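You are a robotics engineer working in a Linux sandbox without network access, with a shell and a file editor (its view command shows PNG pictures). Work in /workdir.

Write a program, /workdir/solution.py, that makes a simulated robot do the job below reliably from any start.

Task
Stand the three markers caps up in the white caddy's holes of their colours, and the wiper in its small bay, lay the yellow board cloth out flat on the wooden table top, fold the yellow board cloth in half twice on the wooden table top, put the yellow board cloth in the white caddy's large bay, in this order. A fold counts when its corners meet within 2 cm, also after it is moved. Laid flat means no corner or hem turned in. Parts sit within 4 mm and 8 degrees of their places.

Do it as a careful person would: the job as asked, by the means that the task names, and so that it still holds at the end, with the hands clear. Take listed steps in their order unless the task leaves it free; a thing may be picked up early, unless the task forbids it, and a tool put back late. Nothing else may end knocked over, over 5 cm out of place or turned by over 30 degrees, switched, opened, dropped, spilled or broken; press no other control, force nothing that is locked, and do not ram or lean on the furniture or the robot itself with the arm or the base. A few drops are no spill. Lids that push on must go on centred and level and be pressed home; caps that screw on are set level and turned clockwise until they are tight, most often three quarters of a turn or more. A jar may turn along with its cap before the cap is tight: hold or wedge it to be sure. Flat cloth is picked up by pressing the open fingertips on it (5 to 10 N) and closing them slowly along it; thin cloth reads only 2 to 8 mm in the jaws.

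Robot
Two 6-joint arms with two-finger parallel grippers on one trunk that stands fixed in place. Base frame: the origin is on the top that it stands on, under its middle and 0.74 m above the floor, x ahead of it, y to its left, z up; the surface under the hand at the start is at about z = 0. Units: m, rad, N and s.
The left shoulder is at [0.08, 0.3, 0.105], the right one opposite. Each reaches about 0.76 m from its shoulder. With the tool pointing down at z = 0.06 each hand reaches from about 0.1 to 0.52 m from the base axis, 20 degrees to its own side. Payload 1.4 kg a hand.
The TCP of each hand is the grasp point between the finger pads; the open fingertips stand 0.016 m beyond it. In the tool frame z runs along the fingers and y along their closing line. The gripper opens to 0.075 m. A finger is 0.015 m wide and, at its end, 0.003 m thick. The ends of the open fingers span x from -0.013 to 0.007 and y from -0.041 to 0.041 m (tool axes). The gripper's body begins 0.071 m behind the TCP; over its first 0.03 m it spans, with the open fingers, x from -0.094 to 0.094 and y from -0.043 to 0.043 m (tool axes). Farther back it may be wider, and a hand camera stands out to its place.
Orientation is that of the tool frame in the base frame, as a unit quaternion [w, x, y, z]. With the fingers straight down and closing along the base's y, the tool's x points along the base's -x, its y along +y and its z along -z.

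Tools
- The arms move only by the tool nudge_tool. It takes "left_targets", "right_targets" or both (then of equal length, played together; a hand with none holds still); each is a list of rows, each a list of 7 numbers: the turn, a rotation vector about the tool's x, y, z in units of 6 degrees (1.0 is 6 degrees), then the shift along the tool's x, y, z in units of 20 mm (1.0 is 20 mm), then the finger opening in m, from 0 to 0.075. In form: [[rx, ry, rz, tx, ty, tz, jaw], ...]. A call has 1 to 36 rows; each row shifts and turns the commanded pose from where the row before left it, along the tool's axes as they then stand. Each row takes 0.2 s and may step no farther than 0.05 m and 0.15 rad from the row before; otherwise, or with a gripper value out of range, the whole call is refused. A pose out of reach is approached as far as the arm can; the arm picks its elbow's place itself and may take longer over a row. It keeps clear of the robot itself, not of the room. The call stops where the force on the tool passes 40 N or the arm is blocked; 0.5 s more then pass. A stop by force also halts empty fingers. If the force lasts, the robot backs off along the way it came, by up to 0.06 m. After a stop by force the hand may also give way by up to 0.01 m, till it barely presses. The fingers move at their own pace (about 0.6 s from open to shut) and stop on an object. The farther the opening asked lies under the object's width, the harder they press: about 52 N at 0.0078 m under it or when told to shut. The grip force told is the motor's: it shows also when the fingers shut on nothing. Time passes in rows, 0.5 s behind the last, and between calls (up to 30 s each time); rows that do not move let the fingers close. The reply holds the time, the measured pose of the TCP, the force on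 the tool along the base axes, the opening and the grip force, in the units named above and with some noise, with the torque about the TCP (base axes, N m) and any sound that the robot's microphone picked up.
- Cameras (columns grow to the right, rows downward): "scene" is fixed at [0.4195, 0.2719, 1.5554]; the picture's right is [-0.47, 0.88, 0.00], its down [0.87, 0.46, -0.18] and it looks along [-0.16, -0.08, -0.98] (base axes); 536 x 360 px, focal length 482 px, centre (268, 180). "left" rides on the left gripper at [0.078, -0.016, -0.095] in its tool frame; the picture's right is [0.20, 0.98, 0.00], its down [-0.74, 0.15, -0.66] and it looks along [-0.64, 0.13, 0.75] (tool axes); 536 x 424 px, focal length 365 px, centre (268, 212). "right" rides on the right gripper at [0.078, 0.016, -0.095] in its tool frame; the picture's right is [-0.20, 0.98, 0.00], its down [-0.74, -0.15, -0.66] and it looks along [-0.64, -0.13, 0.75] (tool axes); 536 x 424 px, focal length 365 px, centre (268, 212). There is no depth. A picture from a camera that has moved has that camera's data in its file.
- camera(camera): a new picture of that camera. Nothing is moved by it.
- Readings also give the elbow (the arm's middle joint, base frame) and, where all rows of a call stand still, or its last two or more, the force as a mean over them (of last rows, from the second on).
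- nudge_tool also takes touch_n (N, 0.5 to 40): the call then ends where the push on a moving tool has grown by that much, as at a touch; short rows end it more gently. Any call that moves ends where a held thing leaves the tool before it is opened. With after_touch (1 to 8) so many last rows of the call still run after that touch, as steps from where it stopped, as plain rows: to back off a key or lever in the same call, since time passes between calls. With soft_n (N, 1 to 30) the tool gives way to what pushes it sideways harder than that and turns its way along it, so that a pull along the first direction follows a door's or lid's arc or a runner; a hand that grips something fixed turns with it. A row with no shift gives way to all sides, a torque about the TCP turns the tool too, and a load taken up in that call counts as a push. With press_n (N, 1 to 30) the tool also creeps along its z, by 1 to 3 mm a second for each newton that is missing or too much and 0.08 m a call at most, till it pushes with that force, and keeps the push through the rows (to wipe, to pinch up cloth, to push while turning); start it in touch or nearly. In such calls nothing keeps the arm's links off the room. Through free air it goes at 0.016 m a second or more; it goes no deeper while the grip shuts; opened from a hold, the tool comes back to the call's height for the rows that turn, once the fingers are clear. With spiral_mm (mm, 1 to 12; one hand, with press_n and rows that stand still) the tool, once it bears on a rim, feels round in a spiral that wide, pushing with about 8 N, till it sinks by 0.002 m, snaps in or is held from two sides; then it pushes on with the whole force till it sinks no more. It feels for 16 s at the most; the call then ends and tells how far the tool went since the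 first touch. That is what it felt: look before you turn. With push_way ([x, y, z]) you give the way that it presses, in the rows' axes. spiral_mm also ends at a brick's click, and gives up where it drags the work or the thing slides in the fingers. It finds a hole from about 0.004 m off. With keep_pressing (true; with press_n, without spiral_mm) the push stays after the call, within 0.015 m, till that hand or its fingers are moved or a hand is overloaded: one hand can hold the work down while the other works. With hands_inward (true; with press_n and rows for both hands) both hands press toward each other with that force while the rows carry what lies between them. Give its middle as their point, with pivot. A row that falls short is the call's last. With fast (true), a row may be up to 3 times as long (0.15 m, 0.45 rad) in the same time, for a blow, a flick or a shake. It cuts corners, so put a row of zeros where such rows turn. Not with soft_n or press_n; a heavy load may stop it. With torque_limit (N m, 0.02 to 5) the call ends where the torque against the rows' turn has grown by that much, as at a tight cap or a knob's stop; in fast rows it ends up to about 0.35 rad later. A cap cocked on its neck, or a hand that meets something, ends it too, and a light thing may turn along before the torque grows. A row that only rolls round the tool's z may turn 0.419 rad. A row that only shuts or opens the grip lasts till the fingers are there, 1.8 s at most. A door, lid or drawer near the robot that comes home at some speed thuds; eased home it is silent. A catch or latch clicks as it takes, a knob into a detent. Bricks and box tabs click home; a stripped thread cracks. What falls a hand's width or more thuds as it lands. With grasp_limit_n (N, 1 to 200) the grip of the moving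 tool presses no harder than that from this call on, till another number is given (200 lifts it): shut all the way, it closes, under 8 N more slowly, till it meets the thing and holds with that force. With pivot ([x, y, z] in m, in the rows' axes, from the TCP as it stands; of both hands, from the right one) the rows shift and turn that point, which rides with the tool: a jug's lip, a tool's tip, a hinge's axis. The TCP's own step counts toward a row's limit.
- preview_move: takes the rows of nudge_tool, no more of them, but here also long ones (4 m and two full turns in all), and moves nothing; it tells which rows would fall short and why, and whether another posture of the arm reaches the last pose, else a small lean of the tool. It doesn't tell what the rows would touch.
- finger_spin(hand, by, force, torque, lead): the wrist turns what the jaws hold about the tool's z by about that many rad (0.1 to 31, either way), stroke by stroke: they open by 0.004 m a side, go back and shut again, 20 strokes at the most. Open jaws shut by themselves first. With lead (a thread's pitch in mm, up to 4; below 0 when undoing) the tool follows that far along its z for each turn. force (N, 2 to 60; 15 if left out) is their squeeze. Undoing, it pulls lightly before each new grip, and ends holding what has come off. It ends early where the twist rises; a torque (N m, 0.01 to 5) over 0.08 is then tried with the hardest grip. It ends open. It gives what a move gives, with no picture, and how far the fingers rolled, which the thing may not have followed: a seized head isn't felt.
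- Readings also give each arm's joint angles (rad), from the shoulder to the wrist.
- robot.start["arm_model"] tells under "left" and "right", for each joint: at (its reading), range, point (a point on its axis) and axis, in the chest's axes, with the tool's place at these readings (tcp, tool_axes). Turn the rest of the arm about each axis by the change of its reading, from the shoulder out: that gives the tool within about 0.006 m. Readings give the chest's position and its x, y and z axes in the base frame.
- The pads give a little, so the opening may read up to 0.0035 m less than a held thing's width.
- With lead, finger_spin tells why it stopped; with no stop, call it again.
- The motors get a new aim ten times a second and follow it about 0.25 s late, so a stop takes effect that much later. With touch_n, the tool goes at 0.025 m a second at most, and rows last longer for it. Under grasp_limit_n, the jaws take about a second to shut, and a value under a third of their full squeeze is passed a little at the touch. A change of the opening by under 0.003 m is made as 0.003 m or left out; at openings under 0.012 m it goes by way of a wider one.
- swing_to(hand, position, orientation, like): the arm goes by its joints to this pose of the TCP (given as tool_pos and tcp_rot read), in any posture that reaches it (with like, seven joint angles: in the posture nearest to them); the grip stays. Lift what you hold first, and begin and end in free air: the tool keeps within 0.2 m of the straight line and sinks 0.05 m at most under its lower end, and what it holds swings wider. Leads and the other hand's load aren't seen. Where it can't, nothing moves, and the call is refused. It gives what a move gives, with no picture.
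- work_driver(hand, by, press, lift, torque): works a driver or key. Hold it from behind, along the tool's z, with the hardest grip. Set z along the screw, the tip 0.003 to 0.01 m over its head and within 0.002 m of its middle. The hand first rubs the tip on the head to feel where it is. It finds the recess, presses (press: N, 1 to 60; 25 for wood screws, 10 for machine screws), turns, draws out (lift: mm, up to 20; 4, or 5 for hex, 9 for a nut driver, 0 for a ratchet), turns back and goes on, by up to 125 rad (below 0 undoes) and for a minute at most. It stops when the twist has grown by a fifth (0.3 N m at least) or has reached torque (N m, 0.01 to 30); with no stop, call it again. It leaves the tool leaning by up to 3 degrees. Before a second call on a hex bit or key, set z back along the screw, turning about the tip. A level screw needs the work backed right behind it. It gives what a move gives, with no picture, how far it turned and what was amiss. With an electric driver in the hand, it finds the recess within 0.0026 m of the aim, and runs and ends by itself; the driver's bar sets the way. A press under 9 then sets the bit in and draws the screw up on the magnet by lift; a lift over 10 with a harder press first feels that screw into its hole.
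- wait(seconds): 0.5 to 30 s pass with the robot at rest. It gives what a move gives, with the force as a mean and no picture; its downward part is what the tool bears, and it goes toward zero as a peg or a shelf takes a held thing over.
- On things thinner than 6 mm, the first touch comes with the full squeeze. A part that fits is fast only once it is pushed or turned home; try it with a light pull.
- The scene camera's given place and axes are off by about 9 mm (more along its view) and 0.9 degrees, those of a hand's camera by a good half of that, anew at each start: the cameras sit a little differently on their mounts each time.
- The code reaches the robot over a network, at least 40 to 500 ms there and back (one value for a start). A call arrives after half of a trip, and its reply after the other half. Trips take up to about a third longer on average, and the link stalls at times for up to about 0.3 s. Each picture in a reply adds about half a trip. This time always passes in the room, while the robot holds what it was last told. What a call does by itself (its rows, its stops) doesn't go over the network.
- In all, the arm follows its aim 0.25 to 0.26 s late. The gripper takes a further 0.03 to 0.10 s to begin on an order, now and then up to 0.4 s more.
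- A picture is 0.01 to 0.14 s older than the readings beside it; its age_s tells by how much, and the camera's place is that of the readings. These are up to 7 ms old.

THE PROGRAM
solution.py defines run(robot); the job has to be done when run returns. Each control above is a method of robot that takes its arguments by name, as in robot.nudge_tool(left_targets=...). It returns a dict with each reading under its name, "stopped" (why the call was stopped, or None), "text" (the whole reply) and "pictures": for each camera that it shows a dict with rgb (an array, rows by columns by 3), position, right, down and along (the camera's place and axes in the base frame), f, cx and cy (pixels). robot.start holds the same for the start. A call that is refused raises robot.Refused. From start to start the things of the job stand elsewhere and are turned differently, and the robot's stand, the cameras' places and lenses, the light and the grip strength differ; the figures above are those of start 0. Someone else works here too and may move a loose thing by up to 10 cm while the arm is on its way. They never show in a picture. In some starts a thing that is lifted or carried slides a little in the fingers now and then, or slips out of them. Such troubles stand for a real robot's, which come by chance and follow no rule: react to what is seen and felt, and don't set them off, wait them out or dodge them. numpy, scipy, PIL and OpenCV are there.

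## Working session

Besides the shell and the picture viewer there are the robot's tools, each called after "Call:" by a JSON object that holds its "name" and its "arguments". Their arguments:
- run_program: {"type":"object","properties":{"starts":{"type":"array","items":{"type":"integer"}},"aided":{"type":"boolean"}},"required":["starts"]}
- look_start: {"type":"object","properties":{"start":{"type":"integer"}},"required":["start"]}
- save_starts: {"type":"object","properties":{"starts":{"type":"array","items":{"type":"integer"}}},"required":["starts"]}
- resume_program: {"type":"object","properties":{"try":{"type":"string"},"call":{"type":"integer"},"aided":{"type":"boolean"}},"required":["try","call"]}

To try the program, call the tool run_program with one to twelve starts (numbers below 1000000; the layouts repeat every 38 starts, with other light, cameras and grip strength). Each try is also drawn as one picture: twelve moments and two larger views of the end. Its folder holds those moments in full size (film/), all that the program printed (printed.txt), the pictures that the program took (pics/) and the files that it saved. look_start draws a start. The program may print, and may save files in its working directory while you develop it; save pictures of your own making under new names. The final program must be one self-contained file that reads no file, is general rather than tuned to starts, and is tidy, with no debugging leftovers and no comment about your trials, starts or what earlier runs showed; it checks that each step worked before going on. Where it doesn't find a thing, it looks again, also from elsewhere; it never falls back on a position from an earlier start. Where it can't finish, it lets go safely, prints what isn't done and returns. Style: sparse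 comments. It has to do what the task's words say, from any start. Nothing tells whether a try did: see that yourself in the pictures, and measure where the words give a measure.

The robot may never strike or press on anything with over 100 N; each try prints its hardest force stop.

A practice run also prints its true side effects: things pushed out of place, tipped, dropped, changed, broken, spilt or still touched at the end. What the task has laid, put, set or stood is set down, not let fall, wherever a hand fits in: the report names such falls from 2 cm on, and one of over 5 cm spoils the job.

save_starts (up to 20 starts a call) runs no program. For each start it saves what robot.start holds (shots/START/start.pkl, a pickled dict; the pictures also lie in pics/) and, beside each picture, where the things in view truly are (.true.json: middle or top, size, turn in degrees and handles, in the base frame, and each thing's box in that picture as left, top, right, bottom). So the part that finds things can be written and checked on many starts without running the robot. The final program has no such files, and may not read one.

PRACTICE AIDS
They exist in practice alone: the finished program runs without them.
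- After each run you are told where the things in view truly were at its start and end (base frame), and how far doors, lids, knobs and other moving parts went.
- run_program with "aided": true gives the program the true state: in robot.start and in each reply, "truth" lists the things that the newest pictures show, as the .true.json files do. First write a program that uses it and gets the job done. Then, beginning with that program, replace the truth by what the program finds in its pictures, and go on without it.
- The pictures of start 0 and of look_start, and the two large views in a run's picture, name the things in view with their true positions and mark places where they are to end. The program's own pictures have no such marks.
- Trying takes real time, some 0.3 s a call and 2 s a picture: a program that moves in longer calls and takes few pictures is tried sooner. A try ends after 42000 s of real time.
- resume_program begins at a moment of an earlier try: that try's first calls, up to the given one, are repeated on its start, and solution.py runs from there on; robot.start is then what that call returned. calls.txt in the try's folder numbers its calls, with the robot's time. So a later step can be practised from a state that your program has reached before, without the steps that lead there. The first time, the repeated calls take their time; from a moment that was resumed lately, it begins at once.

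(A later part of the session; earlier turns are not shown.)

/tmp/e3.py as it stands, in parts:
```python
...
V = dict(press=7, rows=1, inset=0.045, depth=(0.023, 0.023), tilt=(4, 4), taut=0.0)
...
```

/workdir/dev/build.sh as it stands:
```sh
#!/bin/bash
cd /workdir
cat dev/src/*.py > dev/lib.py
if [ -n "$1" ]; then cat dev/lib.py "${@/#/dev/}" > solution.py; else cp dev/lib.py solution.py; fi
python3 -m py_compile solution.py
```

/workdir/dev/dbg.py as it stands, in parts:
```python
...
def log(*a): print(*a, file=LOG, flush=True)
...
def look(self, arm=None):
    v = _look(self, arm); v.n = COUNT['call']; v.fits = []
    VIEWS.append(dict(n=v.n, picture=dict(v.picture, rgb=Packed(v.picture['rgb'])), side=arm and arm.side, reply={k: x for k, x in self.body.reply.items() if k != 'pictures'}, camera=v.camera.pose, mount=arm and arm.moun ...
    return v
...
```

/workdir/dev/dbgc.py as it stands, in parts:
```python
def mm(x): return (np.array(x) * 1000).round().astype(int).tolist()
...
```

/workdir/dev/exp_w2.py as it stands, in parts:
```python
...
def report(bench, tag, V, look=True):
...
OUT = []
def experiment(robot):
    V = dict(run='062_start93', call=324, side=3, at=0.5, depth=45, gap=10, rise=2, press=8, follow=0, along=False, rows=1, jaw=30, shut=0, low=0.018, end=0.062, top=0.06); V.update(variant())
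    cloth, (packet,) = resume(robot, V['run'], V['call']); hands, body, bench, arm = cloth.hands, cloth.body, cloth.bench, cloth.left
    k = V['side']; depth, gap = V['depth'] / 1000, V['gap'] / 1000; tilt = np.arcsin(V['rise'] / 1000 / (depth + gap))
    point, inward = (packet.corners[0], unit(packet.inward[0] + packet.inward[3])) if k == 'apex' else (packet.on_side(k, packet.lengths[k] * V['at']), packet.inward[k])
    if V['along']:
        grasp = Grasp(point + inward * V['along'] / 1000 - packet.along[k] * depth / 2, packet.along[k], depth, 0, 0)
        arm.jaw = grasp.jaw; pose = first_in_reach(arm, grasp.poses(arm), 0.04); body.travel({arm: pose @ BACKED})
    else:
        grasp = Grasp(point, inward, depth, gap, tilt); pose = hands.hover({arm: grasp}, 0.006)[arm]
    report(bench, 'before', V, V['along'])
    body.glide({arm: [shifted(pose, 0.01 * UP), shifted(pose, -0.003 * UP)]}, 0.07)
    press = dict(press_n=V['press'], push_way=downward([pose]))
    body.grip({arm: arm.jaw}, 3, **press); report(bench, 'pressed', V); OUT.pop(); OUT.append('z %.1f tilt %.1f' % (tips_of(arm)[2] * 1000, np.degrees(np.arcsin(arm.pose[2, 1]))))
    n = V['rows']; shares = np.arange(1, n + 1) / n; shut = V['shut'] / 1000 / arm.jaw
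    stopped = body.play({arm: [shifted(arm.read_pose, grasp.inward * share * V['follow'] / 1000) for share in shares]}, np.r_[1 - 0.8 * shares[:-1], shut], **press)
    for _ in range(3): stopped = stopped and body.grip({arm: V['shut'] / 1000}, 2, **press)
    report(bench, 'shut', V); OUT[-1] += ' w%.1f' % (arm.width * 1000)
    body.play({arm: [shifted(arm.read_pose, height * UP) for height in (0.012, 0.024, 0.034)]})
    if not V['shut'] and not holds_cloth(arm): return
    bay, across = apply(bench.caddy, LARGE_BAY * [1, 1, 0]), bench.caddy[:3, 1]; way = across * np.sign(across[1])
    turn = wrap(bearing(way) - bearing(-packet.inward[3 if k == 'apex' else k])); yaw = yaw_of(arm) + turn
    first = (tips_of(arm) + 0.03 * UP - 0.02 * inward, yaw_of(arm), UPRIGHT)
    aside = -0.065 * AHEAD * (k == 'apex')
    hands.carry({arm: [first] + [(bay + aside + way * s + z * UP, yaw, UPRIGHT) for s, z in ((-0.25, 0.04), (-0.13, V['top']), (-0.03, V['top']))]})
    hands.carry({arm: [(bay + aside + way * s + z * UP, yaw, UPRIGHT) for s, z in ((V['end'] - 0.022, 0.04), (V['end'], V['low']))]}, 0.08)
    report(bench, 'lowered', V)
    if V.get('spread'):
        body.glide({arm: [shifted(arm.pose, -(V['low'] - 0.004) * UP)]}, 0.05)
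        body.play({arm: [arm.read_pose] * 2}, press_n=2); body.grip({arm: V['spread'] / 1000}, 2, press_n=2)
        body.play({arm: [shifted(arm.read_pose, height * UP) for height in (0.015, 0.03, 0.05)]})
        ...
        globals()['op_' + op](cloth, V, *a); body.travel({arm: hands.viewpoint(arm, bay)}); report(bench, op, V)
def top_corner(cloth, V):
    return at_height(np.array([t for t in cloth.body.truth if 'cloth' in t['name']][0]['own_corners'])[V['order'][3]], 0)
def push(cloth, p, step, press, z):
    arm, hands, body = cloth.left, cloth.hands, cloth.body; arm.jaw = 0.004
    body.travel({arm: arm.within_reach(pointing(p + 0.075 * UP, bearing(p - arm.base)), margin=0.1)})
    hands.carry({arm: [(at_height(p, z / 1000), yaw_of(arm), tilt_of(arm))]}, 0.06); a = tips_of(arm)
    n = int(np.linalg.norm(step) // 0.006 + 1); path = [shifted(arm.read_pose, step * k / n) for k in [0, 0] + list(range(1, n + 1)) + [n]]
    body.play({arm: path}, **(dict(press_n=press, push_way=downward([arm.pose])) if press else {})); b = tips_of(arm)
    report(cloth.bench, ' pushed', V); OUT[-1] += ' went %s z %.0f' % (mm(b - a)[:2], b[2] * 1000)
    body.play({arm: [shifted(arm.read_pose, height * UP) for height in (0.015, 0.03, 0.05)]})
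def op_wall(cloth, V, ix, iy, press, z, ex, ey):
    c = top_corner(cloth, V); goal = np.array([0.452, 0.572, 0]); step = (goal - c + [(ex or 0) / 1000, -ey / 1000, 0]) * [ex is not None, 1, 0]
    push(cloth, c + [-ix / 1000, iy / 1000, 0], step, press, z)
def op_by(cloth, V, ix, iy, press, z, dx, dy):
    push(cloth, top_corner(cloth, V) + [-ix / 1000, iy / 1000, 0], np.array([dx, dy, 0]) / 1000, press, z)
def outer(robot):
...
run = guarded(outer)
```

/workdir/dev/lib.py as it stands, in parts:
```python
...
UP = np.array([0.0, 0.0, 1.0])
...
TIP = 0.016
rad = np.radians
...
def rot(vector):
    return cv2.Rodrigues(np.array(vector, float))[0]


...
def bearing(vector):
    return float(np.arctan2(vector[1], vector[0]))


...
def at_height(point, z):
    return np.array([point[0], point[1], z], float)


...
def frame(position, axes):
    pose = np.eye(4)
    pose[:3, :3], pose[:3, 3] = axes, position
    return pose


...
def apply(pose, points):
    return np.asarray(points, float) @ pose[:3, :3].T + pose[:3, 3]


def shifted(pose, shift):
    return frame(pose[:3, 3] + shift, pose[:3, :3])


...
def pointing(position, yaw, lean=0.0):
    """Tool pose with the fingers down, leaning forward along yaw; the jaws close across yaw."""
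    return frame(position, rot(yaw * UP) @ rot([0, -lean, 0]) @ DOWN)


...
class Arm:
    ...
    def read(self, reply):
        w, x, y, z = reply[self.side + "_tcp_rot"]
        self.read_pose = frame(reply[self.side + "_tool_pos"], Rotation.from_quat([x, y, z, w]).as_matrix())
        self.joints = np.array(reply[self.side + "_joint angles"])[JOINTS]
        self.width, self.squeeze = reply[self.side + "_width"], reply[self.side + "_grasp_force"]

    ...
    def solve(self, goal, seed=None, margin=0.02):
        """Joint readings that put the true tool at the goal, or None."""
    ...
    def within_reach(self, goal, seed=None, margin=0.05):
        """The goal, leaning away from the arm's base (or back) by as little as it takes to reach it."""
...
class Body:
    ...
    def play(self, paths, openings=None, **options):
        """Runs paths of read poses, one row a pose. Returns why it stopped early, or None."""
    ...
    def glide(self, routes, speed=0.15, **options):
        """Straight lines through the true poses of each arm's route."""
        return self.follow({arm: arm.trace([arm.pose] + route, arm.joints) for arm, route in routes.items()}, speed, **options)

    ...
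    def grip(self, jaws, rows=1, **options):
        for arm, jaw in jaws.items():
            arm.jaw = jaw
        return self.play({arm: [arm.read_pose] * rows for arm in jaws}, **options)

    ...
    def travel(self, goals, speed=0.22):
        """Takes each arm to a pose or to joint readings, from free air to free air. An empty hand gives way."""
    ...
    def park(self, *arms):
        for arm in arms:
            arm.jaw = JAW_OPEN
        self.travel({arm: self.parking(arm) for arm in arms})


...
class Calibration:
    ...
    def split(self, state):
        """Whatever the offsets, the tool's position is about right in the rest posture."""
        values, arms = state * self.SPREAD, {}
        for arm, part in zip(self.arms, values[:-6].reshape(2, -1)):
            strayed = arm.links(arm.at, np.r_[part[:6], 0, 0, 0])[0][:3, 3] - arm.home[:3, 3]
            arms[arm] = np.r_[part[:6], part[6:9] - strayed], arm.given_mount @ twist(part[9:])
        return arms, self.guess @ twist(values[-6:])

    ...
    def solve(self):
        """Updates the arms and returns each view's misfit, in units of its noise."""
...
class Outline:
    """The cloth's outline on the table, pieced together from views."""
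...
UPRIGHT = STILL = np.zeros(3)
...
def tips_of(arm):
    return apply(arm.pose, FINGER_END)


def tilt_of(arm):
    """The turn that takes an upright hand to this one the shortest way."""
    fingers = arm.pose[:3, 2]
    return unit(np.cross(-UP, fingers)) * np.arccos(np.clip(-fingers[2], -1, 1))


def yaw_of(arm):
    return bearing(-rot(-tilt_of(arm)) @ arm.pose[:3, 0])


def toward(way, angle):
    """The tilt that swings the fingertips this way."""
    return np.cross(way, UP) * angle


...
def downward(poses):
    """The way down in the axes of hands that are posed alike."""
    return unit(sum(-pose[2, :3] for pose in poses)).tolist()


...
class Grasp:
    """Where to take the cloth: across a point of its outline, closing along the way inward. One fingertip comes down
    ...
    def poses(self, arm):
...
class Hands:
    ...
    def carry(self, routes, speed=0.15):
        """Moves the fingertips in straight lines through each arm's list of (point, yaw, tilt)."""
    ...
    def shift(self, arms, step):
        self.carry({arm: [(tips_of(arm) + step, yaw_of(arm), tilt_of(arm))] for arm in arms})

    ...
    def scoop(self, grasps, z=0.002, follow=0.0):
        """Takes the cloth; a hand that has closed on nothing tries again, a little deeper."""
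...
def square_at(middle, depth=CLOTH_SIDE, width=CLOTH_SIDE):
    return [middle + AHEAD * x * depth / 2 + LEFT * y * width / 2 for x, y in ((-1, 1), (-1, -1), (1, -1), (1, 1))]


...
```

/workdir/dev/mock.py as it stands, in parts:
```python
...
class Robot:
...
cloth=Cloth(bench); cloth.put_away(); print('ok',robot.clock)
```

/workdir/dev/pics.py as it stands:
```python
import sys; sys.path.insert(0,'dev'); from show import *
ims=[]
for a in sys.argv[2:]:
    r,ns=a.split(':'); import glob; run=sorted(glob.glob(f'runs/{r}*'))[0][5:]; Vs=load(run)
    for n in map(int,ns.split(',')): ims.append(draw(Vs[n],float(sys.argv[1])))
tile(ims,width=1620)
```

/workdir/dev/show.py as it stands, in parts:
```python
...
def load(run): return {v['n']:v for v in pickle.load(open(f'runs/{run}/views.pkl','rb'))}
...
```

```bash
cd /workdir; cat > dev/mock2.py <<'E'
# mock run of a resume experiment: python3 dev/mock2.py run call  (uses + restores dev/queue.txt, runs every line)
import sys,os,pickle; RUN,CALL=sys.argv[1:3]
exec(open('/workdir/dev/mock.py').read().split("robot=Robot()")[0])
Q=open('/workdir/dev/queue.txt').read(); S_=pickle.load(open(f'/workdir/runs/{RUN}/state{CALL}.pkl','rb'))
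START=pickle.load(open(f'/workdir/runs/{RUN}/start.pkl','rb'))
M.Outline.edge=lambda s,p,*a:p
try:
    for line in Q.splitlines():
        robot=Robot()
        for n in ('left','right'): robot.arms[n].joints=S_['arms'][n]['joints']; robot.arms[n].read_pose=S_['arms'][n]['read_pose']
        robot.poly=np.array(square_at(np.array([.39,.055,0]),.148,.148)); robot.corners=np.array([[.44,.6,.001*k] for k in range(4)])
        M.OUT[:]=[]; M.print=lambda *a,**k:print(*[x for x in a if 'Trace' in x or 'File' in x],len(a)); M.run(robot); print(line[:50],'clock',int(robot.clock))
finally: open('/workdir/dev/queue.txt','w').write(Q)
E
python3 - <<'E'
s=open('dev/exp_w2.py').read()
s=s.replace("def push(cloth, p,","def push(cloth, V, p,").replace("    push(cloth, c +","    push(cloth, V, c +").replace("    push(cloth, top_","    push(cloth, V, top_")
a=s.index("    if V['along']:"); b=s.index("    if not V['shut'] and not holds")
body=s[a:b]
s=s[:a]+"    if V.get('pitch'): shovel(cloth, V, point, inward)\n    else: scoop(cloth, V, packet, k, point, inward, depth, gap, tilt)\n"+s[b:]
s=s.replace("def top_corner","def scoop(cloth, V, packet, k, point, inward, depth, gap, tilt):\n    hands, body, bench, arm = cloth.hands, cloth.body, cloth.bench, cloth.left\n"+body+'''def shovel(cloth, V, point, inward):
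    hands, body, bench, arm, right = cloth.hands, cloth.body, cloth.bench, cloth.left, cloth.right
    gap, depth = V['gap'] / 1000, V['depth'] / 1000; arm.jaw = V['open'] / 1000
    grasp = Grasp(point, inward, arm.jaw - gap, gap, rad(90 - V['pitch']), yaw=bearing(inward) + np.pi / 2)
    pose = next(grasp.poses(arm)); assert arm.solve(pose) is not None
    body.travel({arm: shifted(pose, 0.03 * UP)})
    if V.get('pin'):
        p = point + inward * V['pin'] / 1000; right.jaw = 0.004
        body.travel({right: right.within_reach(pointing(p + 0.06 * UP, rad(10), rad(15)), margin=0.1)})
        hands.carry({right: [(at_height(p, 0.006), yaw_of(right), tilt_of(right))]}, 0.06)
    report(bench, 'before', V)
    body.glide({arm: [shifted(pose, 0.012 * UP), shifted(pose, 0.002 * UP)]}, 0.05)
    press = dict(press_n=V['press'], push_way=downward([pose])); body.grip({arm: arm.jaw}, 2, **press)
    lower = lambda: min((apply(arm.pose, [0.003, s * arm.width / 2, TIP]) for s in (-1, 1)), key=lambda p: p[2])
    a = lower(); n = int((gap + depth) // 0.006 + 1); bench.look(arm)
    body.play({arm: [shifted(arm.read_pose, inward * (gap + depth) * min(k, n) / n) for k in range(1, n + 2)]}, **press)
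    report(bench, 'under', V); OUT[-1] += ' from %s went %s' % (mm(a - point), mm(lower() - a))
    if V.get('steep'):
        tip = lower(); P = arm.pose; turn = lambda t: frame(tip, np.eye(3)) @ frame(STILL, rot(-toward(inward, rad(t)))) @ frame(-tip, np.eye(3))
        body.glide({arm: [shifted(turn(t) @ P, 0.002 * UP) for t in np.linspace(0, V['steep'], 4)[1:]]}, 0.06)
    y = arm.pose[:3, 1] * np.sign(arm.pose[2, 1]); down = -y * V.get('sink', 0) / 1000
    body.play({arm: [shifted(arm.read_pose, down * k / 4) for k in (1, 2, 3, 4)]}, [0.75, 0.5, 0.25, V['shut'] / 1000 / arm.jaw]); body.grip({arm: arm.jaw})
    report(bench, 'shut', V); OUT[-1] += ' w%.1f' % (arm.width * 1000)
    if V.get('pin'): hands.shift([right], 0.05 * UP); body.park(right)
    hands.carry({arm: [(at_height(tips_of(arm) - 0.01 * inward, 0.035), yaw_of(arm), tilt_of(arm)), (at_height(tips_of(arm) - 0.03 * inward, 0.035), yaw_of(arm), UPRIGHT)]})
    report(bench, 'upright', V)
def top_corner''')
s=s.replace("first = (tips_of(arm) + 0.03 * UP - 0.02 * inward,","first = (at_height(tips_of(arm), 0.045) - 0.02 * inward,")
open('dev/exp_w2.py','w').write(s)
E
dev/build.sh dbg.py dbgc.py exp_w2.py
cat > dev/queue.txt <<'E'
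pitch=22, open=50, depth=26, gap=12, press=2, sink=5, end=0.048
pitch=22, open=50, depth=26, gap=12, press=2, sink=5, end=0.048, pin=75
depth=50, gap=10, rise=2, press=6, end=0.048, ops=[('wall', 60, 28, 1, 13, None, 2), ('wall', 30, 25, 2, 12, 2, 5)]
E
python3 dev/mock2.py 062_start93 324
```

```text
3
0
    ~~~^^^^^^^^^^^^^^^^^^^^^^^^^^^^^^^^^^^^^^^^^^^^^^^^^^^^^^^^^^^^^^^^^^^^^^^^^^^^^^^^^^^^^^^^^^^^^^^^^^^^^^^^^^^^^^^^^^^^^^^^^^^^^^^^^^^^^^^^^^^^^^^^^^^^^^^^^^^^^^^^^^^^^^^^^^^^^^^^^^^^^^^^^^^^^^^^^^^^^^^^^^^^^^^^^^^^^^^^^^^^^^^^^^^^^^^^^^^^^^^^^^^^^^^^^^^^^^^^^^^^^^^^^^^^^^^^^^^^^^^^^^^^^^^^^^^^^^^^^^^^^^^^^^^^^^^^^^^^^^^^^^^^^^^^^^^^^^^^^^^^^^^^^^^^^^^^^^^^^^^^^^^^^^^^^^^^^^^^^^^^^^^^^^^^^^^^^^^^^^^^^^^^^^^^^
  File "/workdir/solution.py", line 2009, in log
    def log(*a): print(*a, file=LOG, flush=True)
                 ~~~~~^^^^^^^^^^^^^^^^^^^^^^^^^^
  File "/workdir/dev/mock2.py", line 12, in <lambda>
    M.OUT[:]=[]; M.print=lambda *a,**k:print(*[x for x in a if 'Trace' in x or 'File' in x],len(a)); M.run(robot); print(line[:50],'clock',int(robot.clock))
                                                               ^^^^^^^^^^^^
TypeError: argument of type 'int' is not iterable
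 1
Traceback (most recent call last):
  File "/workdir/solution.py", line 2063, in run
    try: f(robot)
         ~^^^^^^^
  File "/workdir/solution.py", line 2243, in outer
    try: experiment(robot)
         ~~~~~~~~~~^^^^^^^
  File "/workdir/solution.py", line 2164, in experiment
    cloth, (packet,) = resume(robot, V['run'], V['call']); hands, body, bench, arm = cloth.hands, cloth.body, cloth.bench, cloth.left
                       ~~~~~~^^^^^^^^^^^^^^^^^^^^^^^^^^^^
  File "/workdir/solution.py", line 2144, in resume
    bench = restore(robot, run, 'state%d.pkl' % call); name, spot, edge, a = pickle.load(open(f'/workdir/runs/{run}/stage{call}.pkl', 'rb'))
  File "/workdir/solution.py", line 2074, in restore
    bench.body.call('wait', seconds=0.5); COUNT['call'] = S['call']; COUNT['call'] += 1
    ~~~~~~~~~~~~~~~^^^^^^^^^^^^^^^^^^^^^
  File "/workdir/solution.py", line 2017, in call
    log(COUNT['call'], 't%.1f' % r['clock'], *[f"{a.side[0]}{len(k[a.side+'_targets'])} {(a.position*1000).round(1)} w{a.width*1000:.1f} g{r[a.side+'_grasp_force']:.0f} f{r[a.side+'_wrist_force'][2]:.0f} roll{np.degrees(a.pose[2,1]):.1f}" for a in arms], {n: v for n, v in k.items() if 'targets' not in n} or '', (r['stopped'] or '')[:70], '|'.join(l for l in r['text'].splitlines() if 'sound' in l or 'short' in l))
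    ~~~^^^^^^^^^^^^^^^^^^^^^^^^^^^^^^^^^^^^^^^^^^^^^^^^^^^^^^^^^^^^^^^^^^^^^^^^^^^^^^^^^^^^^^^^^^^^^^^^^^^^^^^^^^^^^^^^^^^^^^^^^^^^^^^^^^^^^^^^^^^^^^^^^^^^^^^^^^^^^^^^^^^^^^^^^^^^^^^^^^^^^^^^^^^^^^^^^^^^^^^^^^^^^^^^^^^^^^^^^^^^^^^^^^^^^^^^^^^^^^^^^^^^^^^^^^^^^^^^^^^^^^^^^^^^^^^^^^^^^^^^^^^^^^^^^^^^^^^^^^^^^^^^^^^^^^^^^^^^^^^^^^^^^^^^^^^^^^^^^^^^^^^^^^^^^^^^^^^^^^^^^^^^^^^^^^^^^^^^^^^^^^^^^^^^^^^^^^^^^^^^^^^^^^^^^
  File "/workdir/solution.py", line 2009, in log
    def log(*a): print(*a, file=LOG, flush=True)
                 ~~~~~^^^^^^^^^^^^^^^^^^^^^^^^^^
  File "/workdir/dev/mock2.py", line 12, in <lambda>
    M.OUT[:]=[]; M.print=lambda *a,**k:print(*[x for x in a if 'Trace' in x or 'File' in x],len(a)); M.run(robot); print(line[:50],'clock',int(robot.clock))
                                                               ^^^^^^^^^^^^
TypeError: argument of type 'int' is not iterable
 1
pitch=22, open=50, depth=26, gap=12, press=2, sink clock 1
3
0
    ~~~^^^^^^^^^^^^^^^^^^^^^^^^^^^^^^^^^^^^^^^^^^^^^^^^^^^^^^^^^^^^^^^^^^^^^^^^^^^^^^^^^^^^^^^^^^^^^^^^^^^^^^^^^^^^^^^^^^^^^^^^^^^^^^^^^^^^^^^^^^^^^^^^^^^^^^^^^^^^^^^^^^^^^^^^^^^^^^^^^^^^^^^^^^^^^^^^^^^^^^^^^^^^^^^^^^^^^^^^^^^^^^^^^^^^^^^^^^^^^^^^^^^^^^^^^^^^^^^^^^^^^^^^^^^^^^^^^^^^^^^^^^^^^^^^^^^^^^^^^^^^^^^^^^^^^^^^^^^^^^^^^^^^^^^^^^^^^^^^^^^^^^^^^^^^^^^^^^^^^^^^^^^^^^^^^^^^^^^^^^^^^^^^^^^^^^^^^^^^^^^^^^^^^^^^^
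  File "/workdir/solution.py", line 2009, in log
    def log(*a): print(*a, file=LOG, flush=True)
                 ~~~~~^^^^^^^^^^^^^^^^^^^^^^^^^^
  File "/workdir/dev/mock2.py", line 12, in <lambda>
    M.OUT[:]=[]; M.print=lambda *a,**k:print(*[x for x in a if 'Trace' in x or 'File' in x],len(a)); M.run(robot); print(line[:50],'clock',int(robot.clock))
                                                               ^^^^^^^^^^^^
TypeError: argument of type 'int' is not iterable
 1
Traceback (most recent call last):
  File "/workdir/solution.py", line 2063, in run
    try: f(robot)
         ~^^^^^^^
  File "/workdir/solution.py", line 2243, in outer
    try: experiment(robot)
         ~~~~~~~~~~^^^^^^^
  File "/workdir/solution.py", line 2164, in experiment
    cloth, (packet,) = resume(robot, V['run'], V['call']); hands, body, bench, arm = cloth.hands, cloth.body, cloth.bench, cloth.left
                       ~~~~~~^^^^^^^^^^^^^^^^^^^^^^^^^^^^
  File "/workdir/solution.py", line 2144, in resume
    bench = restore(robot, run, 'state%d.pkl' % call); name, spot, edge, a = pickle.load(open(f'/workdir/runs/{run}/stage{call}.pkl', 'rb'))
  File "/workdir/solution.py", line 2074, in restore
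    bench.body.call('wait', seconds=0.5); COUNT['call'] = S['call']; COUNT['call'] += 1
    ~~~~~~~~~~~~~~~^^^^^^^^^^^^^^^^^^^^^
  File "/workdir/solution.py", line 2017, in call
    log(COUNT['call'], 't%.1f' % r['clock'], *[f"{a.side[0]}{len(k[a.side+'_targets'])} {(a.position*1000).round(1)} w{a.width*1000:.1f} g{r[a.side+'_grasp_force']:.0f} f{r[a.side+'_wrist_force'][2]:.0f} roll{np.degrees(a.pose[2,1]):.1f}" for a in arms], {n: v for n, v in k.items() if 'targets' not in n} or '', (r['stopped'] or '')[:70], '|'.join(l for l in r['text'].splitlines() if 'sound' in l or 'short' in l))
    ~~~^^^^^^^^^^^^^^^^^^^^^^^^^^^^^^^^^^^^^^^^^^^^^^^^^^^^^^^^^^^^^^^^^^^^^^^^^^^^^^^^^^^^^^^^^^^^^^^^^^^^^^^^^^^^^^^^^^^^^^^^^^^^^^^^^^^^^^^^^^^^^^^^^^^^^^^^^^^^^^^^^^^^^^^^^^^^^^^^^^^^^^^^^^^^^^^^^^^^^^^^^^^^^^^^^^^^^^^^^^^^^^^^^^^^^^^^^^^^^^^^^^^^^^^^^^^^^^^^^^^^^^^^^^^^^^^^^^^^^^^^^^^^^^^^^^^^^^^^^^^^^^^^^^^^^^^^^^^^^^^^^^^^^^^^^^^^^^^^^^^^^^^^^^^^^^^^^^^^^^^^^^^^^^^^^^^^^^^^^^^^^^^^^^^^^^^^^^^^^^^^^^^^^^^^^
  File "/workdir/solution.py", line 2009, in log
    def log(*a): print(*a, file=LOG, flush=True)
                 ~~~~~^^^^^^^^^^^^^^^^^^^^^^^^^^
  File "/workdir/dev/mock2.py", line 12, in <lambda>
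    M.OUT[:]=[]; M.print=lambda *a,**k:print(*[x for x in a if 'Trace' in x or 'File' in x],len(a)); M.run(robot); print(line[:50],'clock',int(robot.clock))
                                                               ^^^^^^^^^^^^
TypeError: argument of type 'int' is not iterable
 1
pitch=22, open=50, depth=26, gap=12, press=2, sink clock 1
3
0
    ~~~^^^^^^^^^^^^^^^^^^^^^^^^^^^^^^^^^^^^^^^^^^^^^^^^^^^^^^^^^^^^^^^^^^^^^^^^^^^^^^^^^^^^^^^^^^^^^^^^^^^^^^^^^^^^^^^^^^^^^^^^^^^^^^^^^^^^^^^^^^^^^^^^^^^^^^^^^^^^^^^^^^^^^^^^^^^^^^^^^^^^^^^^^^^^^^^^^^^^^^^^^^^^^^^^^^^^^^^^^^^^^^^^^^^^^^^^^^^^^^^^^^^^^^^^^^^^^^^^^^^^^^^^^^^^^^^^^^^^^^^^^^^^^^^^^^^^^^^^^^^^^^^^^^^^^^^^^^^^^^^^^^^^^^^^^^^^^^^^^^^^^^^^^^^^^^^^^^^^^^^^^^^^^^^^^^^^^^^^^^^^^^^^^^^^^^^^^^^^^^^^^^^^^^^^^
  File "/workdir/solution.py", line 2009, in log
    def log(*a): print(*a, file=LOG, flush=True)
                 ~~~~~^^^^^^^^^^^^^^^^^^^^^^^^^^
  File "/workdir/dev/mock2.py", line 12, in <lambda>
    M.OUT[:]=[]; M.print=lambda *a,**k:print(*[x for x in a if 'Trace' in x or 'File' in x],len(a)); M.run(robot); print(line[:50],'clock',int(robot.clock))
                                                               ^^^^^^^^^^^^
TypeError: argument of type 'int' is not iterable
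 1
Traceback (most recent call last):
  File "/workdir/solution.py", line 2063, in run
    try: f(robot)
         ~^^^^^^^
  File "/workdir/solution.py", line 2243, in outer
    try: experiment(robot)
         ~~~~~~~~~~^^^^^^^
  File "/workdir/solution.py", line 2164, in experiment
    cloth, (packet,) = resume(robot, V['run'], V['call']); hands, body, bench, arm = cloth.hands, cloth.body, cloth.bench, cloth.left
                       ~~~~~~^^^^^^^^^^^^^^^^^^^^^^^^^^^^
  File "/workdir/solution.py", line 2144, in resume
    bench = restore(robot, run, 'state%d.pkl' % call); name, spot, edge, a = pickle.load(open(f'/workdir/runs/{run}/stage{call}.pkl', 'rb'))
  File "/workdir/solution.py", line 2074, in restore
    bench.body.call('wait', seconds=0.5); COUNT['call'] = S['call']; COUNT['call'] += 1
    ~~~~~~~~~~~~~~~^^^^^^^^^^^^^^^^^^^^^
  File "/workdir/solution.py", line 2017, in call
    log(COUNT['call'], 't%.1f' % r['clock'], *[f"{a.side[0]}{len(k[a.side+'_targets'])} {(a.position*1000).round(1)} w{a.width*1000:.1f} g{r[a.side+'_grasp_force']:.0f} f{r[a.side+'_wrist_force'][2]:.0f} roll{np.degrees(a.pose[2,1]):.1f}" for a in arms], {n: v for n, v in k.items() if 'targets' not in n} or '', (r['stopped'] or '')[:70], '|'.join(l for l in r['text'].splitlines() if 'sound' in l or 'short' in l))
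    ~~~^^^^^^^^^^^^^^^^^^^^^^^^^^^^^^^^^^^^^^^^^^^^^^^^^^^^^^^^^^^^^^^^^^^^^^^^^^^^^^^^^^^^^^^^^^^^^^^^^^^^^^^^^^^^^^^^^^^^^^^^^^^^^^^^^^^^^^^^^^^^^^^^^^^^^^^^^^^^^^^^^^^^^^^^^^^^^^^^^^^^^^^^^^^^^^^^^^^^^^^^^^^^^^^^^^^^^^^^^^^^^^^^^^^^^^^^^^^^^^^^^^^^^^^^^^^^^^^^^^^^^^^^^^^^^^^^^^^^^^^^^^^^^^^^^^^^^^^^^^^^^^^^^^^^^^^^^^^^^^^^^^^^^^^^^^^^^^^^^^^^^^^^^^^^^^^^^^^^^^^^^^^^^^^^^^^^^^^^^^^^^^^^^^^^^^^^^^^^^^^^^^^^^^^^^
  File "/workdir/solution.py", line 2009, in log
    def log(*a): print(*a, file=LOG, flush=True)
                 ~~~~~^^^^^^^^^^^^^^^^^^^^^^^^^^
  File "/workdir/dev/mock2.py", line 12, in <lambda>
    M.OUT[:]=[]; M.print=lambda *a,**k:print(*[x for x in a if 'Trace' in x or 'File' in x],len(a)); M.run(robot); print(line[:50],'clock',int(robot.clock))
                                                               ^^^^^^^^^^^^
TypeError: argument of type 'int' is not iterable
 1
depth=50, gap=10, rise=2, press=6, end=0.048, ops= clock 1
```

```bash
cd /workdir; python3 - <<'E'
s=open('dev/mock2.py').read()
s=s.replace("M.print=lambda *a,**k:print(*[x for x in a if 'Trace' in x or 'File' in x],len(a));","M.print=lambda *a,**k:None if k else print(*[l[:150] for l in a[0].splitlines() if '^^' not in l and '~~' not in l][-5:],sep='\\n');")
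open('dev/mock2.py','w').write(s)
E
python3 dev/mock2.py 062_start93 324 2>&1 | cut -c1-200 | head -30
```

```text
pitch=22, open=50, depth=26, gap=12, press=2, sink clock 28
pitch=22, open=50, depth=26, gap=12, press=2, sink clock 48
depth=50, gap=10, rise=2, press=6, end=0.048, ops= clock 39
```

Call:
{"name": "resume_program", "arguments": {"try": "062_start93", "call": 327, "aided": true}}

```text
start 93: the program ran to its end; ended at 487 s after 20 calls; force stops 0; side effects: none; picture: runs/069_start93/film.png
truly, at the start (base frame, m): red board marker middle [0.368, 0.292, 0.01], turned 93.0 degrees; green board marker middle [0.416, 0.364, 0.01], turned 91.0 degrees; blue board marker middle [0.379, 0.43, 0.01], turned 102.0 degrees; orange board wiper middle [0.362, 0.52, 0.015], turned -167.0 degrees; yellow board cloth middle [0.189, 0.436, 0.018], its own corners [[0.189, 0.353, 0.001], [0.083, 0.466, 0.002], [0.147, 0.486, 0.019], [0.291, 0.414, 0.001]], 29% lying open; wooden table top top [0.151, 0.035, 0.0], turned 90.0 degrees; white caddy's large bay top [0.36, 0.665, 0.005], turned 90.0 degrees; blue t-shirt middle [0.267, -0.162, 0.025], its own corners (two of the hem, then the upper outer ends) [[0.353, -0.161, 0.002], [0.269, -0.129, 0.014], [0.29, -0.261, 0.001], [0.283, -0.088, 0.001]], the middle of its top edge [0.201, -0.249, 0.003], 19% lying open; folded blue t-shirt middle [0.315, -0.532, 0.031], turned 91.0 degrees; folded blue t-shirt middle [0.307, -0.537, 0.01], turned 89.0 degrees; white caddy middle [0.303, 0.665, 0.025], turned 90.0 degrees
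truly, at the end (base frame, m): red board marker middle [0.171, 0.605, 0.072], turned 0.0 degrees; green board marker middle [0.171, 0.666, 0.072], turned -3.0 degrees; blue board marker middle [0.17, 0.726, 0.072], turned -2.0 degrees; orange board wiper middle [0.228, 0.666, 0.02], turned -90.0 degrees; yellow board cloth middle [0.363, 0.683, 0.009], its own corners [[0.436, 0.619, 0.008], [0.435, 0.619, 0.006], [0.436, 0.617, 0.018], [0.437, 0.617, 0.016]], 25% lying open; wooden table top top [0.151, 0.035, 0.0], turned 90.0 degrees; white caddy's large bay top [0.359, 0.665, 0.005], turned 90.0 degrees; white caddy middle [0.302, 0.665, 0.025], turned 90.0 degrees; blue t-shirt middle [0.267, -0.162, 0.025], its own corners (two of the hem, then the upper outer ends) [[0.353, -0.161, 0.002], [0.269, -0.129, 0.014], [0.29, -0.261, 0.001], [0.283, -0.088, 0.001]], the middle of its top edge [0.201, -0.249, 0.003], 19% lying open; folded blue t-shirt middle [0.315, -0.532, 0.031], turned 91.0 degrees; folded blue t-shirt middle [0.307, -0.537, 0.01], turned 89.0 degrees
before  327 FR 459 -19  1|NR   2   5  2 NL   3   0  9 FL   3   6 13 max 14 top 14
under   332 FR 459 -19  1|NR   2   5  2 NL   3  -1  9 FL   3   5 13 max 14 top 21 from [1, 11, 3] went [6, -34, 0]
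shut    335 FR 459 -19  1|NR   2   5  2 NL   3  -1  9 FL   3   5 13 max 14 top 28 w4.2
upright 337 FR 455  23  1|NR   2   5  2 NL   3  -1  8 FL   3   5 13 max 14 top 65
lowered 340 FR 435 619  6|NR   1   1  2 NL   2  -2 10 FL   1  -2 12 max 12 top 53
end     344 FR 435 619  6|NR   1   0  2 NL   2  -2 10 FL   1  -2 12 max 12 top 28
```

Call:
{"name": "resume_program", "arguments": {"try": "062_start93", "call": 327, "aided": true}}

```text
start 93: the program ran to its end; ended at 507 s after 26 calls; force stops 0; side effects: none; picture: runs/070_start93/film.png
truly, at the start (base frame, m): red board marker middle [0.368, 0.292, 0.01], turned 93.0 degrees; green board marker middle [0.416, 0.364, 0.01], turned 91.0 degrees; blue board marker middle [0.379, 0.43, 0.01], turned 102.0 degrees; orange board wiper middle [0.362, 0.52, 0.015], turned -167.0 degrees; yellow board cloth middle [0.189, 0.436, 0.018], its own corners [[0.189, 0.353, 0.001], [0.083, 0.466, 0.002], [0.147, 0.486, 0.019], [0.291, 0.414, 0.001]], 29% lying open; wooden table top top [0.151, 0.035, 0.0], turned 90.0 degrees; white caddy's large bay top [0.36, 0.665, 0.005], turned 90.0 degrees; blue t-shirt middle [0.267, -0.162, 0.025], its own corners (two of the hem, then the upper outer ends) [[0.353, -0.161, 0.002], [0.269, -0.129, 0.014], [0.29, -0.261, 0.001], [0.283, -0.088, 0.001]], the middle of its top edge [0.201, -0.249, 0.003], 19% lying open; folded blue t-shirt middle [0.315, -0.532, 0.031], turned 91.0 degrees; folded blue t-shirt middle [0.307, -0.537, 0.01], turned 89.0 degrees; white caddy middle [0.303, 0.665, 0.025], turned 90.0 degrees
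truly, at the end (base frame, m): red board marker middle [0.171, 0.605, 0.072], turned 0.0 degrees; green board marker middle [0.171, 0.666, 0.072], turned -3.0 degrees; blue board marker middle [0.17, 0.726, 0.072], turned -2.0 degrees; orange board wiper middle [0.228, 0.666, 0.02], turned -90.0 degrees; yellow board cloth middle [0.363, 0.683, 0.009], its own corners [[0.436, 0.619, 0.008], [0.436, 0.619, 0.006], [0.436, 0.617, 0.018], [0.437, 0.616, 0.016]], 25% lying open; wooden table top top [0.151, 0.035, 0.0], turned 90.0 degrees; white caddy's large bay top [0.359, 0.665, 0.005], turned 90.0 degrees; white caddy middle [0.302, 0.665, 0.025], turned 90.0 degrees; blue t-shirt middle [0.267, -0.162, 0.025], its own corners (two of the hem, then the upper outer ends) [[0.353, -0.161, 0.002], [0.269, -0.129, 0.014], [0.29, -0.261, 0.001], [0.283, -0.088, 0.001]], the middle of its top edge [0.201, -0.249, 0.003], 19% lying open; folded blue t-shirt middle [0.315, -0.532, 0.031], turned 91.0 degrees; folded blue t-shirt middle [0.307, -0.537, 0.01], turned 89.0 degrees
before  330 FR 459 -19  1|NR   2   5  2 NL   3   0  9 FL   3   6 13 max 14 top 14
under   336 FR 459 -19  1|NR   2   5  2 NL   3  -1  9 FL   3   5 13 max 14 top 21 from [-3, 13, 3] went [9, -35, 0]
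shut    339 FR 459 -19  1|NR   2   5  2 NL   3  -1  9 FL   3   5 13 max 14 top 29 w4.2
upright 343 FR 457  24  1|NR   2   5  2 NL   2  -1  8 FL   3   5 13 max 14 top 66
lowered 346 FR 436 619  6|NR   0   1  2 NL   2  -2 10 FL   0  -2 11 max 11 top 54
end     350 FR 436 619  6|NR   0   0  2 NL   1  -3 10 FL   0  -2 12 max 12 top 28
```

Call:
{"name": "resume_program", "arguments": {"try": "062_start93", "call": 327, "aided": true}}

```text
start 93: the program ran to its end; ended at 500 s after 30 calls; force stops 0; side effects: none; picture: runs/071_start93/film.png
truly, at the start (base frame, m): red board marker middle [0.368, 0.292, 0.01], turned 93.0 degrees; green board marker middle [0.416, 0.364, 0.01], turned 91.0 degrees; blue board marker middle [0.379, 0.43, 0.01], turned 102.0 degrees; orange board wiper middle [0.362, 0.52, 0.015], turned -167.0 degrees; yellow board cloth middle [0.189, 0.436, 0.018], its own corners [[0.189, 0.353, 0.001], [0.083, 0.466, 0.002], [0.147, 0.486, 0.019], [0.291, 0.414, 0.001]], 29% lying open; wooden table top top [0.151, 0.035, 0.0], turned 90.0 degrees; white caddy's large bay top [0.36, 0.665, 0.005], turned 90.0 degrees; blue t-shirt middle [0.267, -0.162, 0.025], its own corners (two of the hem, then the upper outer ends) [[0.353, -0.161, 0.002], [0.269, -0.129, 0.014], [0.29, -0.261, 0.001], [0.283, -0.088, 0.001]], the middle of its top edge [0.201, -0.249, 0.003], 19% lying open; folded blue t-shirt middle [0.315, -0.532, 0.031], turned 91.0 degrees; folded blue t-shirt middle [0.307, -0.537, 0.01], turned 89.0 degrees; white caddy middle [0.303, 0.665, 0.025], turned 90.0 degrees
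truly, at the end (base frame, m): red board marker middle [0.171, 0.605, 0.072], turned 0.0 degrees; green board marker middle [0.171, 0.666, 0.072], turned -3.0 degrees; blue board marker middle [0.17, 0.726, 0.072], turned -2.0 degrees; orange board wiper middle [0.228, 0.666, 0.02], turned -90.0 degrees; yellow board cloth middle [0.381, 0.63, 0.012], its own corners [[0.445, 0.573, 0.011], [0.443, 0.573, 0.007], [0.454, 0.578, 0.038], [0.442, 0.568, 0.039]], 23% lying open; wooden table top top [0.151, 0.035, 0.0], turned 90.0 degrees; white caddy's large bay top [0.359, 0.665, 0.005], turned 90.0 degrees; white caddy middle [0.302, 0.665, 0.025], turned 90.0 degrees; blue t-shirt middle [0.267, -0.162, 0.025], its own corners (two of the hem, then the upper outer ends) [[0.353, -0.161, 0.002], [0.269, -0.129, 0.014], [0.29, -0.261, 0.001], [0.283, -0.088, 0.001]], the middle of its top edge [0.201, -0.249, 0.003], 19% lying open; folded blue t-shirt middle [0.315, -0.532, 0.031], turned 91.0 degrees; folded blue t-shirt middle [0.307, -0.537, 0.01], turned 89.0 degrees
before  327 FR 459 -19  1|NR   2   5  2 NL   3   0  9 FL   3   6 13 max 14 top 14
z 1.3 tilt -2.4
shut    332 FR 454 -12  1|NR   2   5  2 NL   2   6 16 FL   8  29 30 max 42 top 37 w5.1
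lowered 336 FR 446 611  6|NR   3  11  2 NL   4  12 17 FL  11  35 26 max 44 top 56
end     340 FR 445 609  6|NR   3  12  2 NL   4  12 16 FL  11  33 26 max 43 top 32
 pushed 344 FR 445 573  8|NR   1   0  6 NL  -1  -4 31 FL  15  13 28 max 34 top 39 went [6, -62] z 12
wall    347 FR 444 573  8|NR   1   0  5 NL  -2  -6 30 FL  15  10 27 max 32 top 38
 pushed 351 FR 444 573  6|NR   1   0  5 NL   0  -3 32 FL  13   7 29 max 32 top 38 went [-1, -7] z 12
wall    354 FR 443 573  7|NR   2   0  4 NL  -1  -5 32 FL  11   5 31 max 33 top 40
```

```bash
cd /workdir; cat > dev/allpics.sh <<'E'
#!/bin/bash
# allpics.sh scale run... : all pictures of short runs
cd /workdir; s=$1; shift; a=""
for r in "$@"; do d=$(ls -d runs/${r}_*); a="$a ${d#runs/}:$(grep -E '^[0-9]+ camera' $d/log.txt | cut -d' ' -f1 | paste -sd,)"; done
python3 dev/pics.py $s $a
E
chmod +x dev/allpics.sh; dev/allpics.sh 0.43 069 070 071
```

```text
(no output)
```

View /workdir/view/a.png

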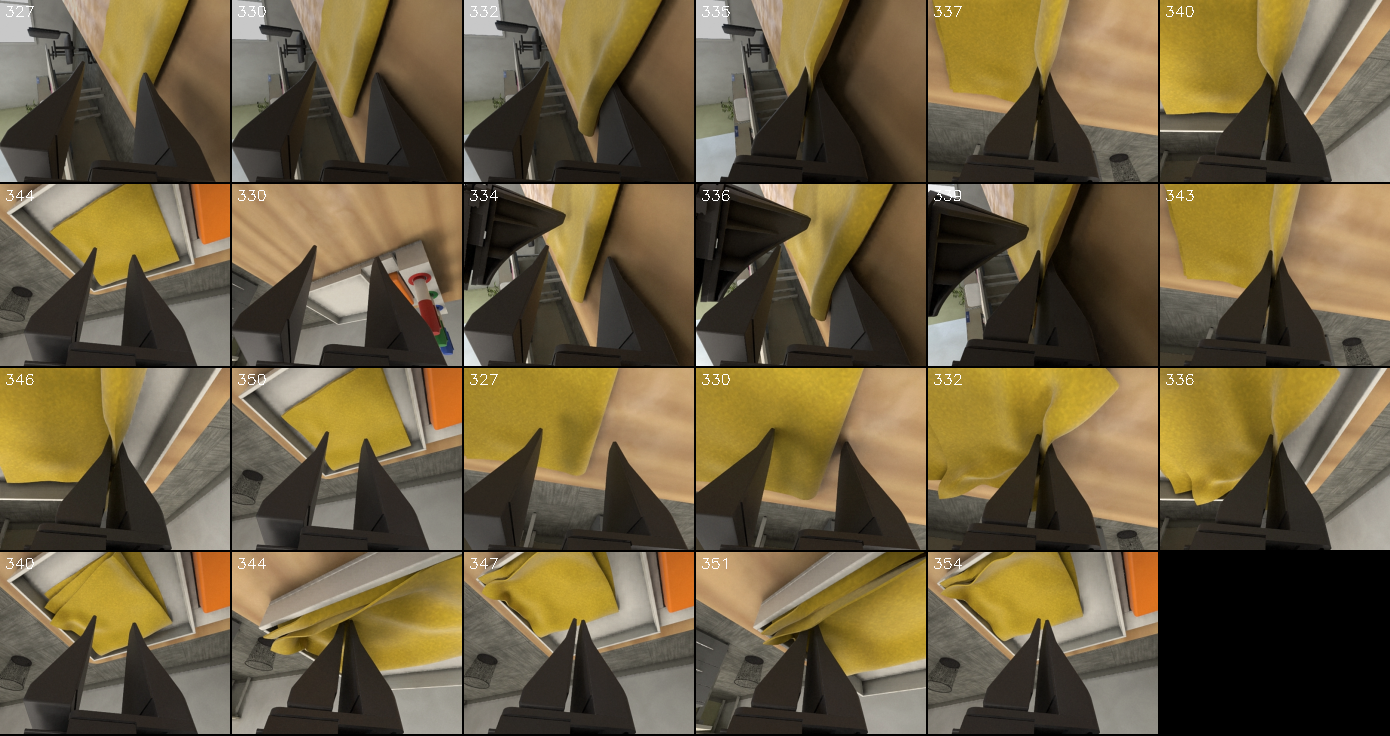

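```bash
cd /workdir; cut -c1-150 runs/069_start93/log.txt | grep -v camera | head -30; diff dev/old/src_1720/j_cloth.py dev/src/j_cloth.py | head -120
```

```text
VARIANT pitch=22, open=50, depth=26, gap=12, press=2, sink=5, end=0.048 19:38:12
1 t460.5 {'seconds': 0.5}  
326 t464.0 l14 [392.  143.1  62.7] w49.8 g0 f1 roll-53.0   
REPORT before  327 FR 459 -19  1|NR   2   5  2 NL   3   0  9 FL   3   6 13 max 14 top 14
328 t465.8 l5 [392.4 142.2  32. ] w49.6 g0 f2 roll-53.1   
329 t466.8 l2 [392.8 141.3  31.7] w49.8 g0 f2 roll-53.4 {'press_n': 2, 'push_way': [1.305399570012436e-16, 0.9271838516568989, 0.37460660061546963]}  
331 t469.2 l8 [398.6 108.4  31.5] w49.4 g0 f3 roll-53.8 {'press_n': 2, 'push_way': [1.305399570012436e-16, 0.9271838516568989, 0.37460660061546963]}  
REPORT under   332 FR 459 -19  1|NR   2   5  2 NL   3  -1  9 FL   3   5 13 max 14 top 21
333 t470.9 l4 [394.  105.9  18.5] w4.2 g51 f1 roll-53.4   
334 t471.8 l1 [392.7 105.3  17.7] w4.2 g52 f0 roll-53.4   
REPORT shut    335 FR 459 -19  1|NR   2   5  2 NL   3  -1  9 FL   3   5 13 max 14 top 28
336 t475.0 l11 [393.4 119.   51. ] w3.8 g50 f-0 roll-0.7   
REPORT upright 337 FR 455  23  1|NR   2   5  2 NL   3  -1  8 FL   3   5 13 max 14 top 65
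338 t479.6 l19 [356.3 630.6  86.1] w3.8 g51 f-2 roll3.8   
339 t481.8 l8 [358.6 714.   37.9] w3.8 g51 f1 roll7.9   
REPORT lowered 340 FR 435 619  6|NR   1   1  2 NL   2  -2 10 FL   1  -2 12 max 12 top 53
341 t483.0 l1 [359.  714.2  36.8] w29.9 g0 f1 roll8.0   
342 t484.3 l3 [358.5 714.4  84.2] w29.9 g0 f2 roll12.0   
343 t486.9 l10 [328.4 622.7 126.6] w29.9 g0 f2 roll0.5   
REPORT end     344 FR 435 619  6|NR   1   0  2 NL   2  -2 10 FL   1  -2 12 max 12 top 28
4c4
< HEM_INSET, HEM_LEAN, OVERHANG = 0.045, rad(17), 0.017
---
> HEM_INSET, LAYING_INSET, HEM_LEAN = 0.045, 0.062, rad(17)
79c79
<         self.lay(min(distance(tips_of(left), tips_of(right)) + 0.01, CLOTH_SIDE - 0.07), [left], 0.015, 0.09)
---
>         self.lay(min(distance(tips_of(left), tips_of(right)) + 0.045, CLOTH_SIDE - 0.07), [left], 0.015, 0.09)
81c81
<     def hem_grasps(self, quad, side, *how):
---
>     def hem_grasps(self, quad, side, left_inset, *how):
83,84c83,84
<         return {arm: Grasp(quad.on_side(side, sign * HEM_INSET), quad.inward[side], *how, yaw=bearing(sign * quad.along[side]), lean=HEM_LEAN)
<                 for arm, sign in ((self.left, 1 - side), (self.right, side - 1))}
---
>         return {arm: Grasp(quad.on_side(side, sign * inset), quad.inward[side], *how, yaw=bearing(sign * quad.along[side]), lean=HEM_LEAN)
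>                 for arm, sign, inset in ((self.left, 1 - side, left_inset), (self.right, side - 1, HEM_INSET))}
89c89,90
<         side = sorted(flaws, key=flaws.get)[self.setbacks // 2 % 2]
---
>         sides = [0] if quad.corners[:, 0].max() > self.table_edge - 0.012 else sorted(flaws, key=flaws.get)
>         side = sides[self.setbacks // 2 % len(sides)]
91,94c92,95
<         if quad.share > needed and flaws[side] < 0.07 and self.setbacks < 4 and len(self.shares) < 5:
<             self.hands.scoop(self.hem_grasps(quad, side))
<             self.lay(max(distance(tips_of(self.left), tips_of(self.right)), min(quad.lengths[side], CLOTH_SIDE) - 2 * HEM_INSET),
<                      [self.left, self.right])
---
>         if quad.share > needed and flaws[side] < 0.08 and self.setbacks < 4 and len(self.shares) < 5:
>             self.hands.scoop(self.hem_grasps(quad, side, LAYING_INSET))
>             span = max(distance(tips_of(self.left), tips_of(self.right)), min(quad.lengths[side], CLOTH_SIDE) - LAYING_INSET - HEM_INSET)
>             self.lay(span, [self.left, self.right], (HEM_INSET - LAYING_INSET) / 2)
100,102c101,102
<     def flatten(self, corners, way, z):
<         """Presses flat the marks that the fingers have left in a hem, then its corners. Each arm has a corner and the way out to it."""
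<         self.hands.pat({arm: (corner - HEM_INSET * out - 0.011 * way, way) for arm, (corner, out) in corners.items()}, z)
---
>     def stretch(self, corners, way, z, pulls=None):
>         """Pats down the corners of a hem, pulls it along if asked, and strokes it out to them. Each arm has a corner and the way out to it."""
103a104,105
>         self.hands.touch({arm: (corner - 0.06 * out - 0.014 * way, way) for arm, (corner, out) in corners.items()}, z)
>         self.hands.stroke({arm: [pulls[arm] if pulls else STILL, 0.058 * out] for arm, (_, out) in corners.items()})
106c108,109
<         grasps = self.hem_grasps(quad, 0)
---
>         """Pulls the open cloth square onto its spot and smooths its near hem."""
>         grasps, skew = self.hem_grasps(quad, 0, HEM_INSET), bearing(quad.inward[0] - quad.inward[2])
109,112c112,121
<         self.flatten({self.left: (quad.corners[0], -quad.along[0]), self.right: (quad.corners[1], quad.along[0])}, -quad.inward[0], 0.002)
< 
<     def fold_over(self, quad, side, grasps, z, peak):
<         """Lays this side on the opposite one. The hem comes to lie beyond the fingertips, which stop short by that."""
---
>         points = np.array([grasp.point for grasp in grasps.values()])
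>         pulls = self.spot + (points - quad.corners.mean(0)) @ rot(skew * UP) - points
>         pulls[:, 0] = np.maximum(pulls[:, 0] - max(pulls[:, 0].max(), 0), np.minimum(0.178 - points[:, 0], 0))
>         pulls[:, 1] = np.clip(pulls[:, 1].mean(), -0.015, 0.015)
>         self.stretch({self.left: (quad.corners[0], -quad.along[0]), self.right: (quad.corners[1], quad.along[0])},
>                      -quad.inward[0], 0.002, dict(zip(grasps, pulls)))
> 
>     def fold_over(self, quad, side, grasps, z, peak, overhang, follow=0.0):
>         """Lays this side on the opposite one. The hem comes to lie beyond the fingertips, which stop short by that.
>         Returns the way that it went and, for each arm, the corner and the way out to it."""
114c123
<         hands.scoop(grasps, z)
---
>         hands.scoop(grasps, z, follow)
121c130
<             ends = {arm: corners[arm] + along * insets[arm] - way * OVERHANG for arm in grasps}
---
>             ends = {arm: corners[arm] + along * insets[arm] - way * overhang[0] - outs[arm] * overhang[1] for arm in grasps}
126c135
<         if len(grasps) == 1 and Outline([hands.look()], z).cover(quad, side, 0.055) > 0.15:
---
>         if len(grasps) == 1 and Outline([hands.look()], z).cover(quad, side, 0.055) > 0.08:
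134c143
<         self.flatten({arm: (corners[arm], outs[arm]) for arm in grasps}, way, 2 * z)
---
>         return {arm: (corners[arm], outs[arm]) for arm in grasps}, way
139c148
<         self.fold_over(quad, 0, self.hem_grasps(quad, 0, 0.016, 0.009), 0.002, 0.1)
---
>         self.stretch(*self.fold_over(quad, 0, self.hem_grasps(quad, 0, HEM_INSET, 0.016, 0.009), 0.002, 0.08, (0.015, 0)), 0.004)
144c153,156
<         self.fold_over(strip, 3, {self.left: Grasp(strip.on_side(3, 0.068), strip.inward[3], 0.023, tilt=rad(4.7))}, 0.004, 0.045)
---
>         grasp = Grasp(strip.on_side(3, 0.068), strip.inward[3], 0.023, tilt=rad(4.7))
>         corners, way = self.fold_over(strip, 3, {self.left: grasp}, 0.004, 0.04, (0.009, 0.003))
>         for inset, approach in ((HEM_INSET, 0), (0.011, 1)):
>             self.hands.pat({arm: (corner - inset * out - 0.011 * way, unit(way + approach * out)) for arm, (corner, out) in corners.items()}, 0.008)
151c163
<         hands.scoop({arm: Grasp(packet.on_side(3, packet.lengths[3] / 2), packet.inward[3], 0.025, 0.011, rad(9))}, 0.008, 0.01)
---
>         hands.scoop({arm: Grasp(packet.on_side(3, packet.lengths[3] / 2), packet.inward[3], 0.025, 0.011, rad(9))}, 0.008, 0.026)
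156c168
<         hands.carry({arm: [(bay + way * s + z * UP, yaw, UPRIGHT) for s, z in ((0.035, 0.04), (0.059, 0.018))]}, 0.08)
---
>         hands.carry({arm: [(bay + way * s + z * UP, yaw, UPRIGHT) for s, z in ((0.04, 0.04), (0.062, 0.018))]}, 0.08)
```

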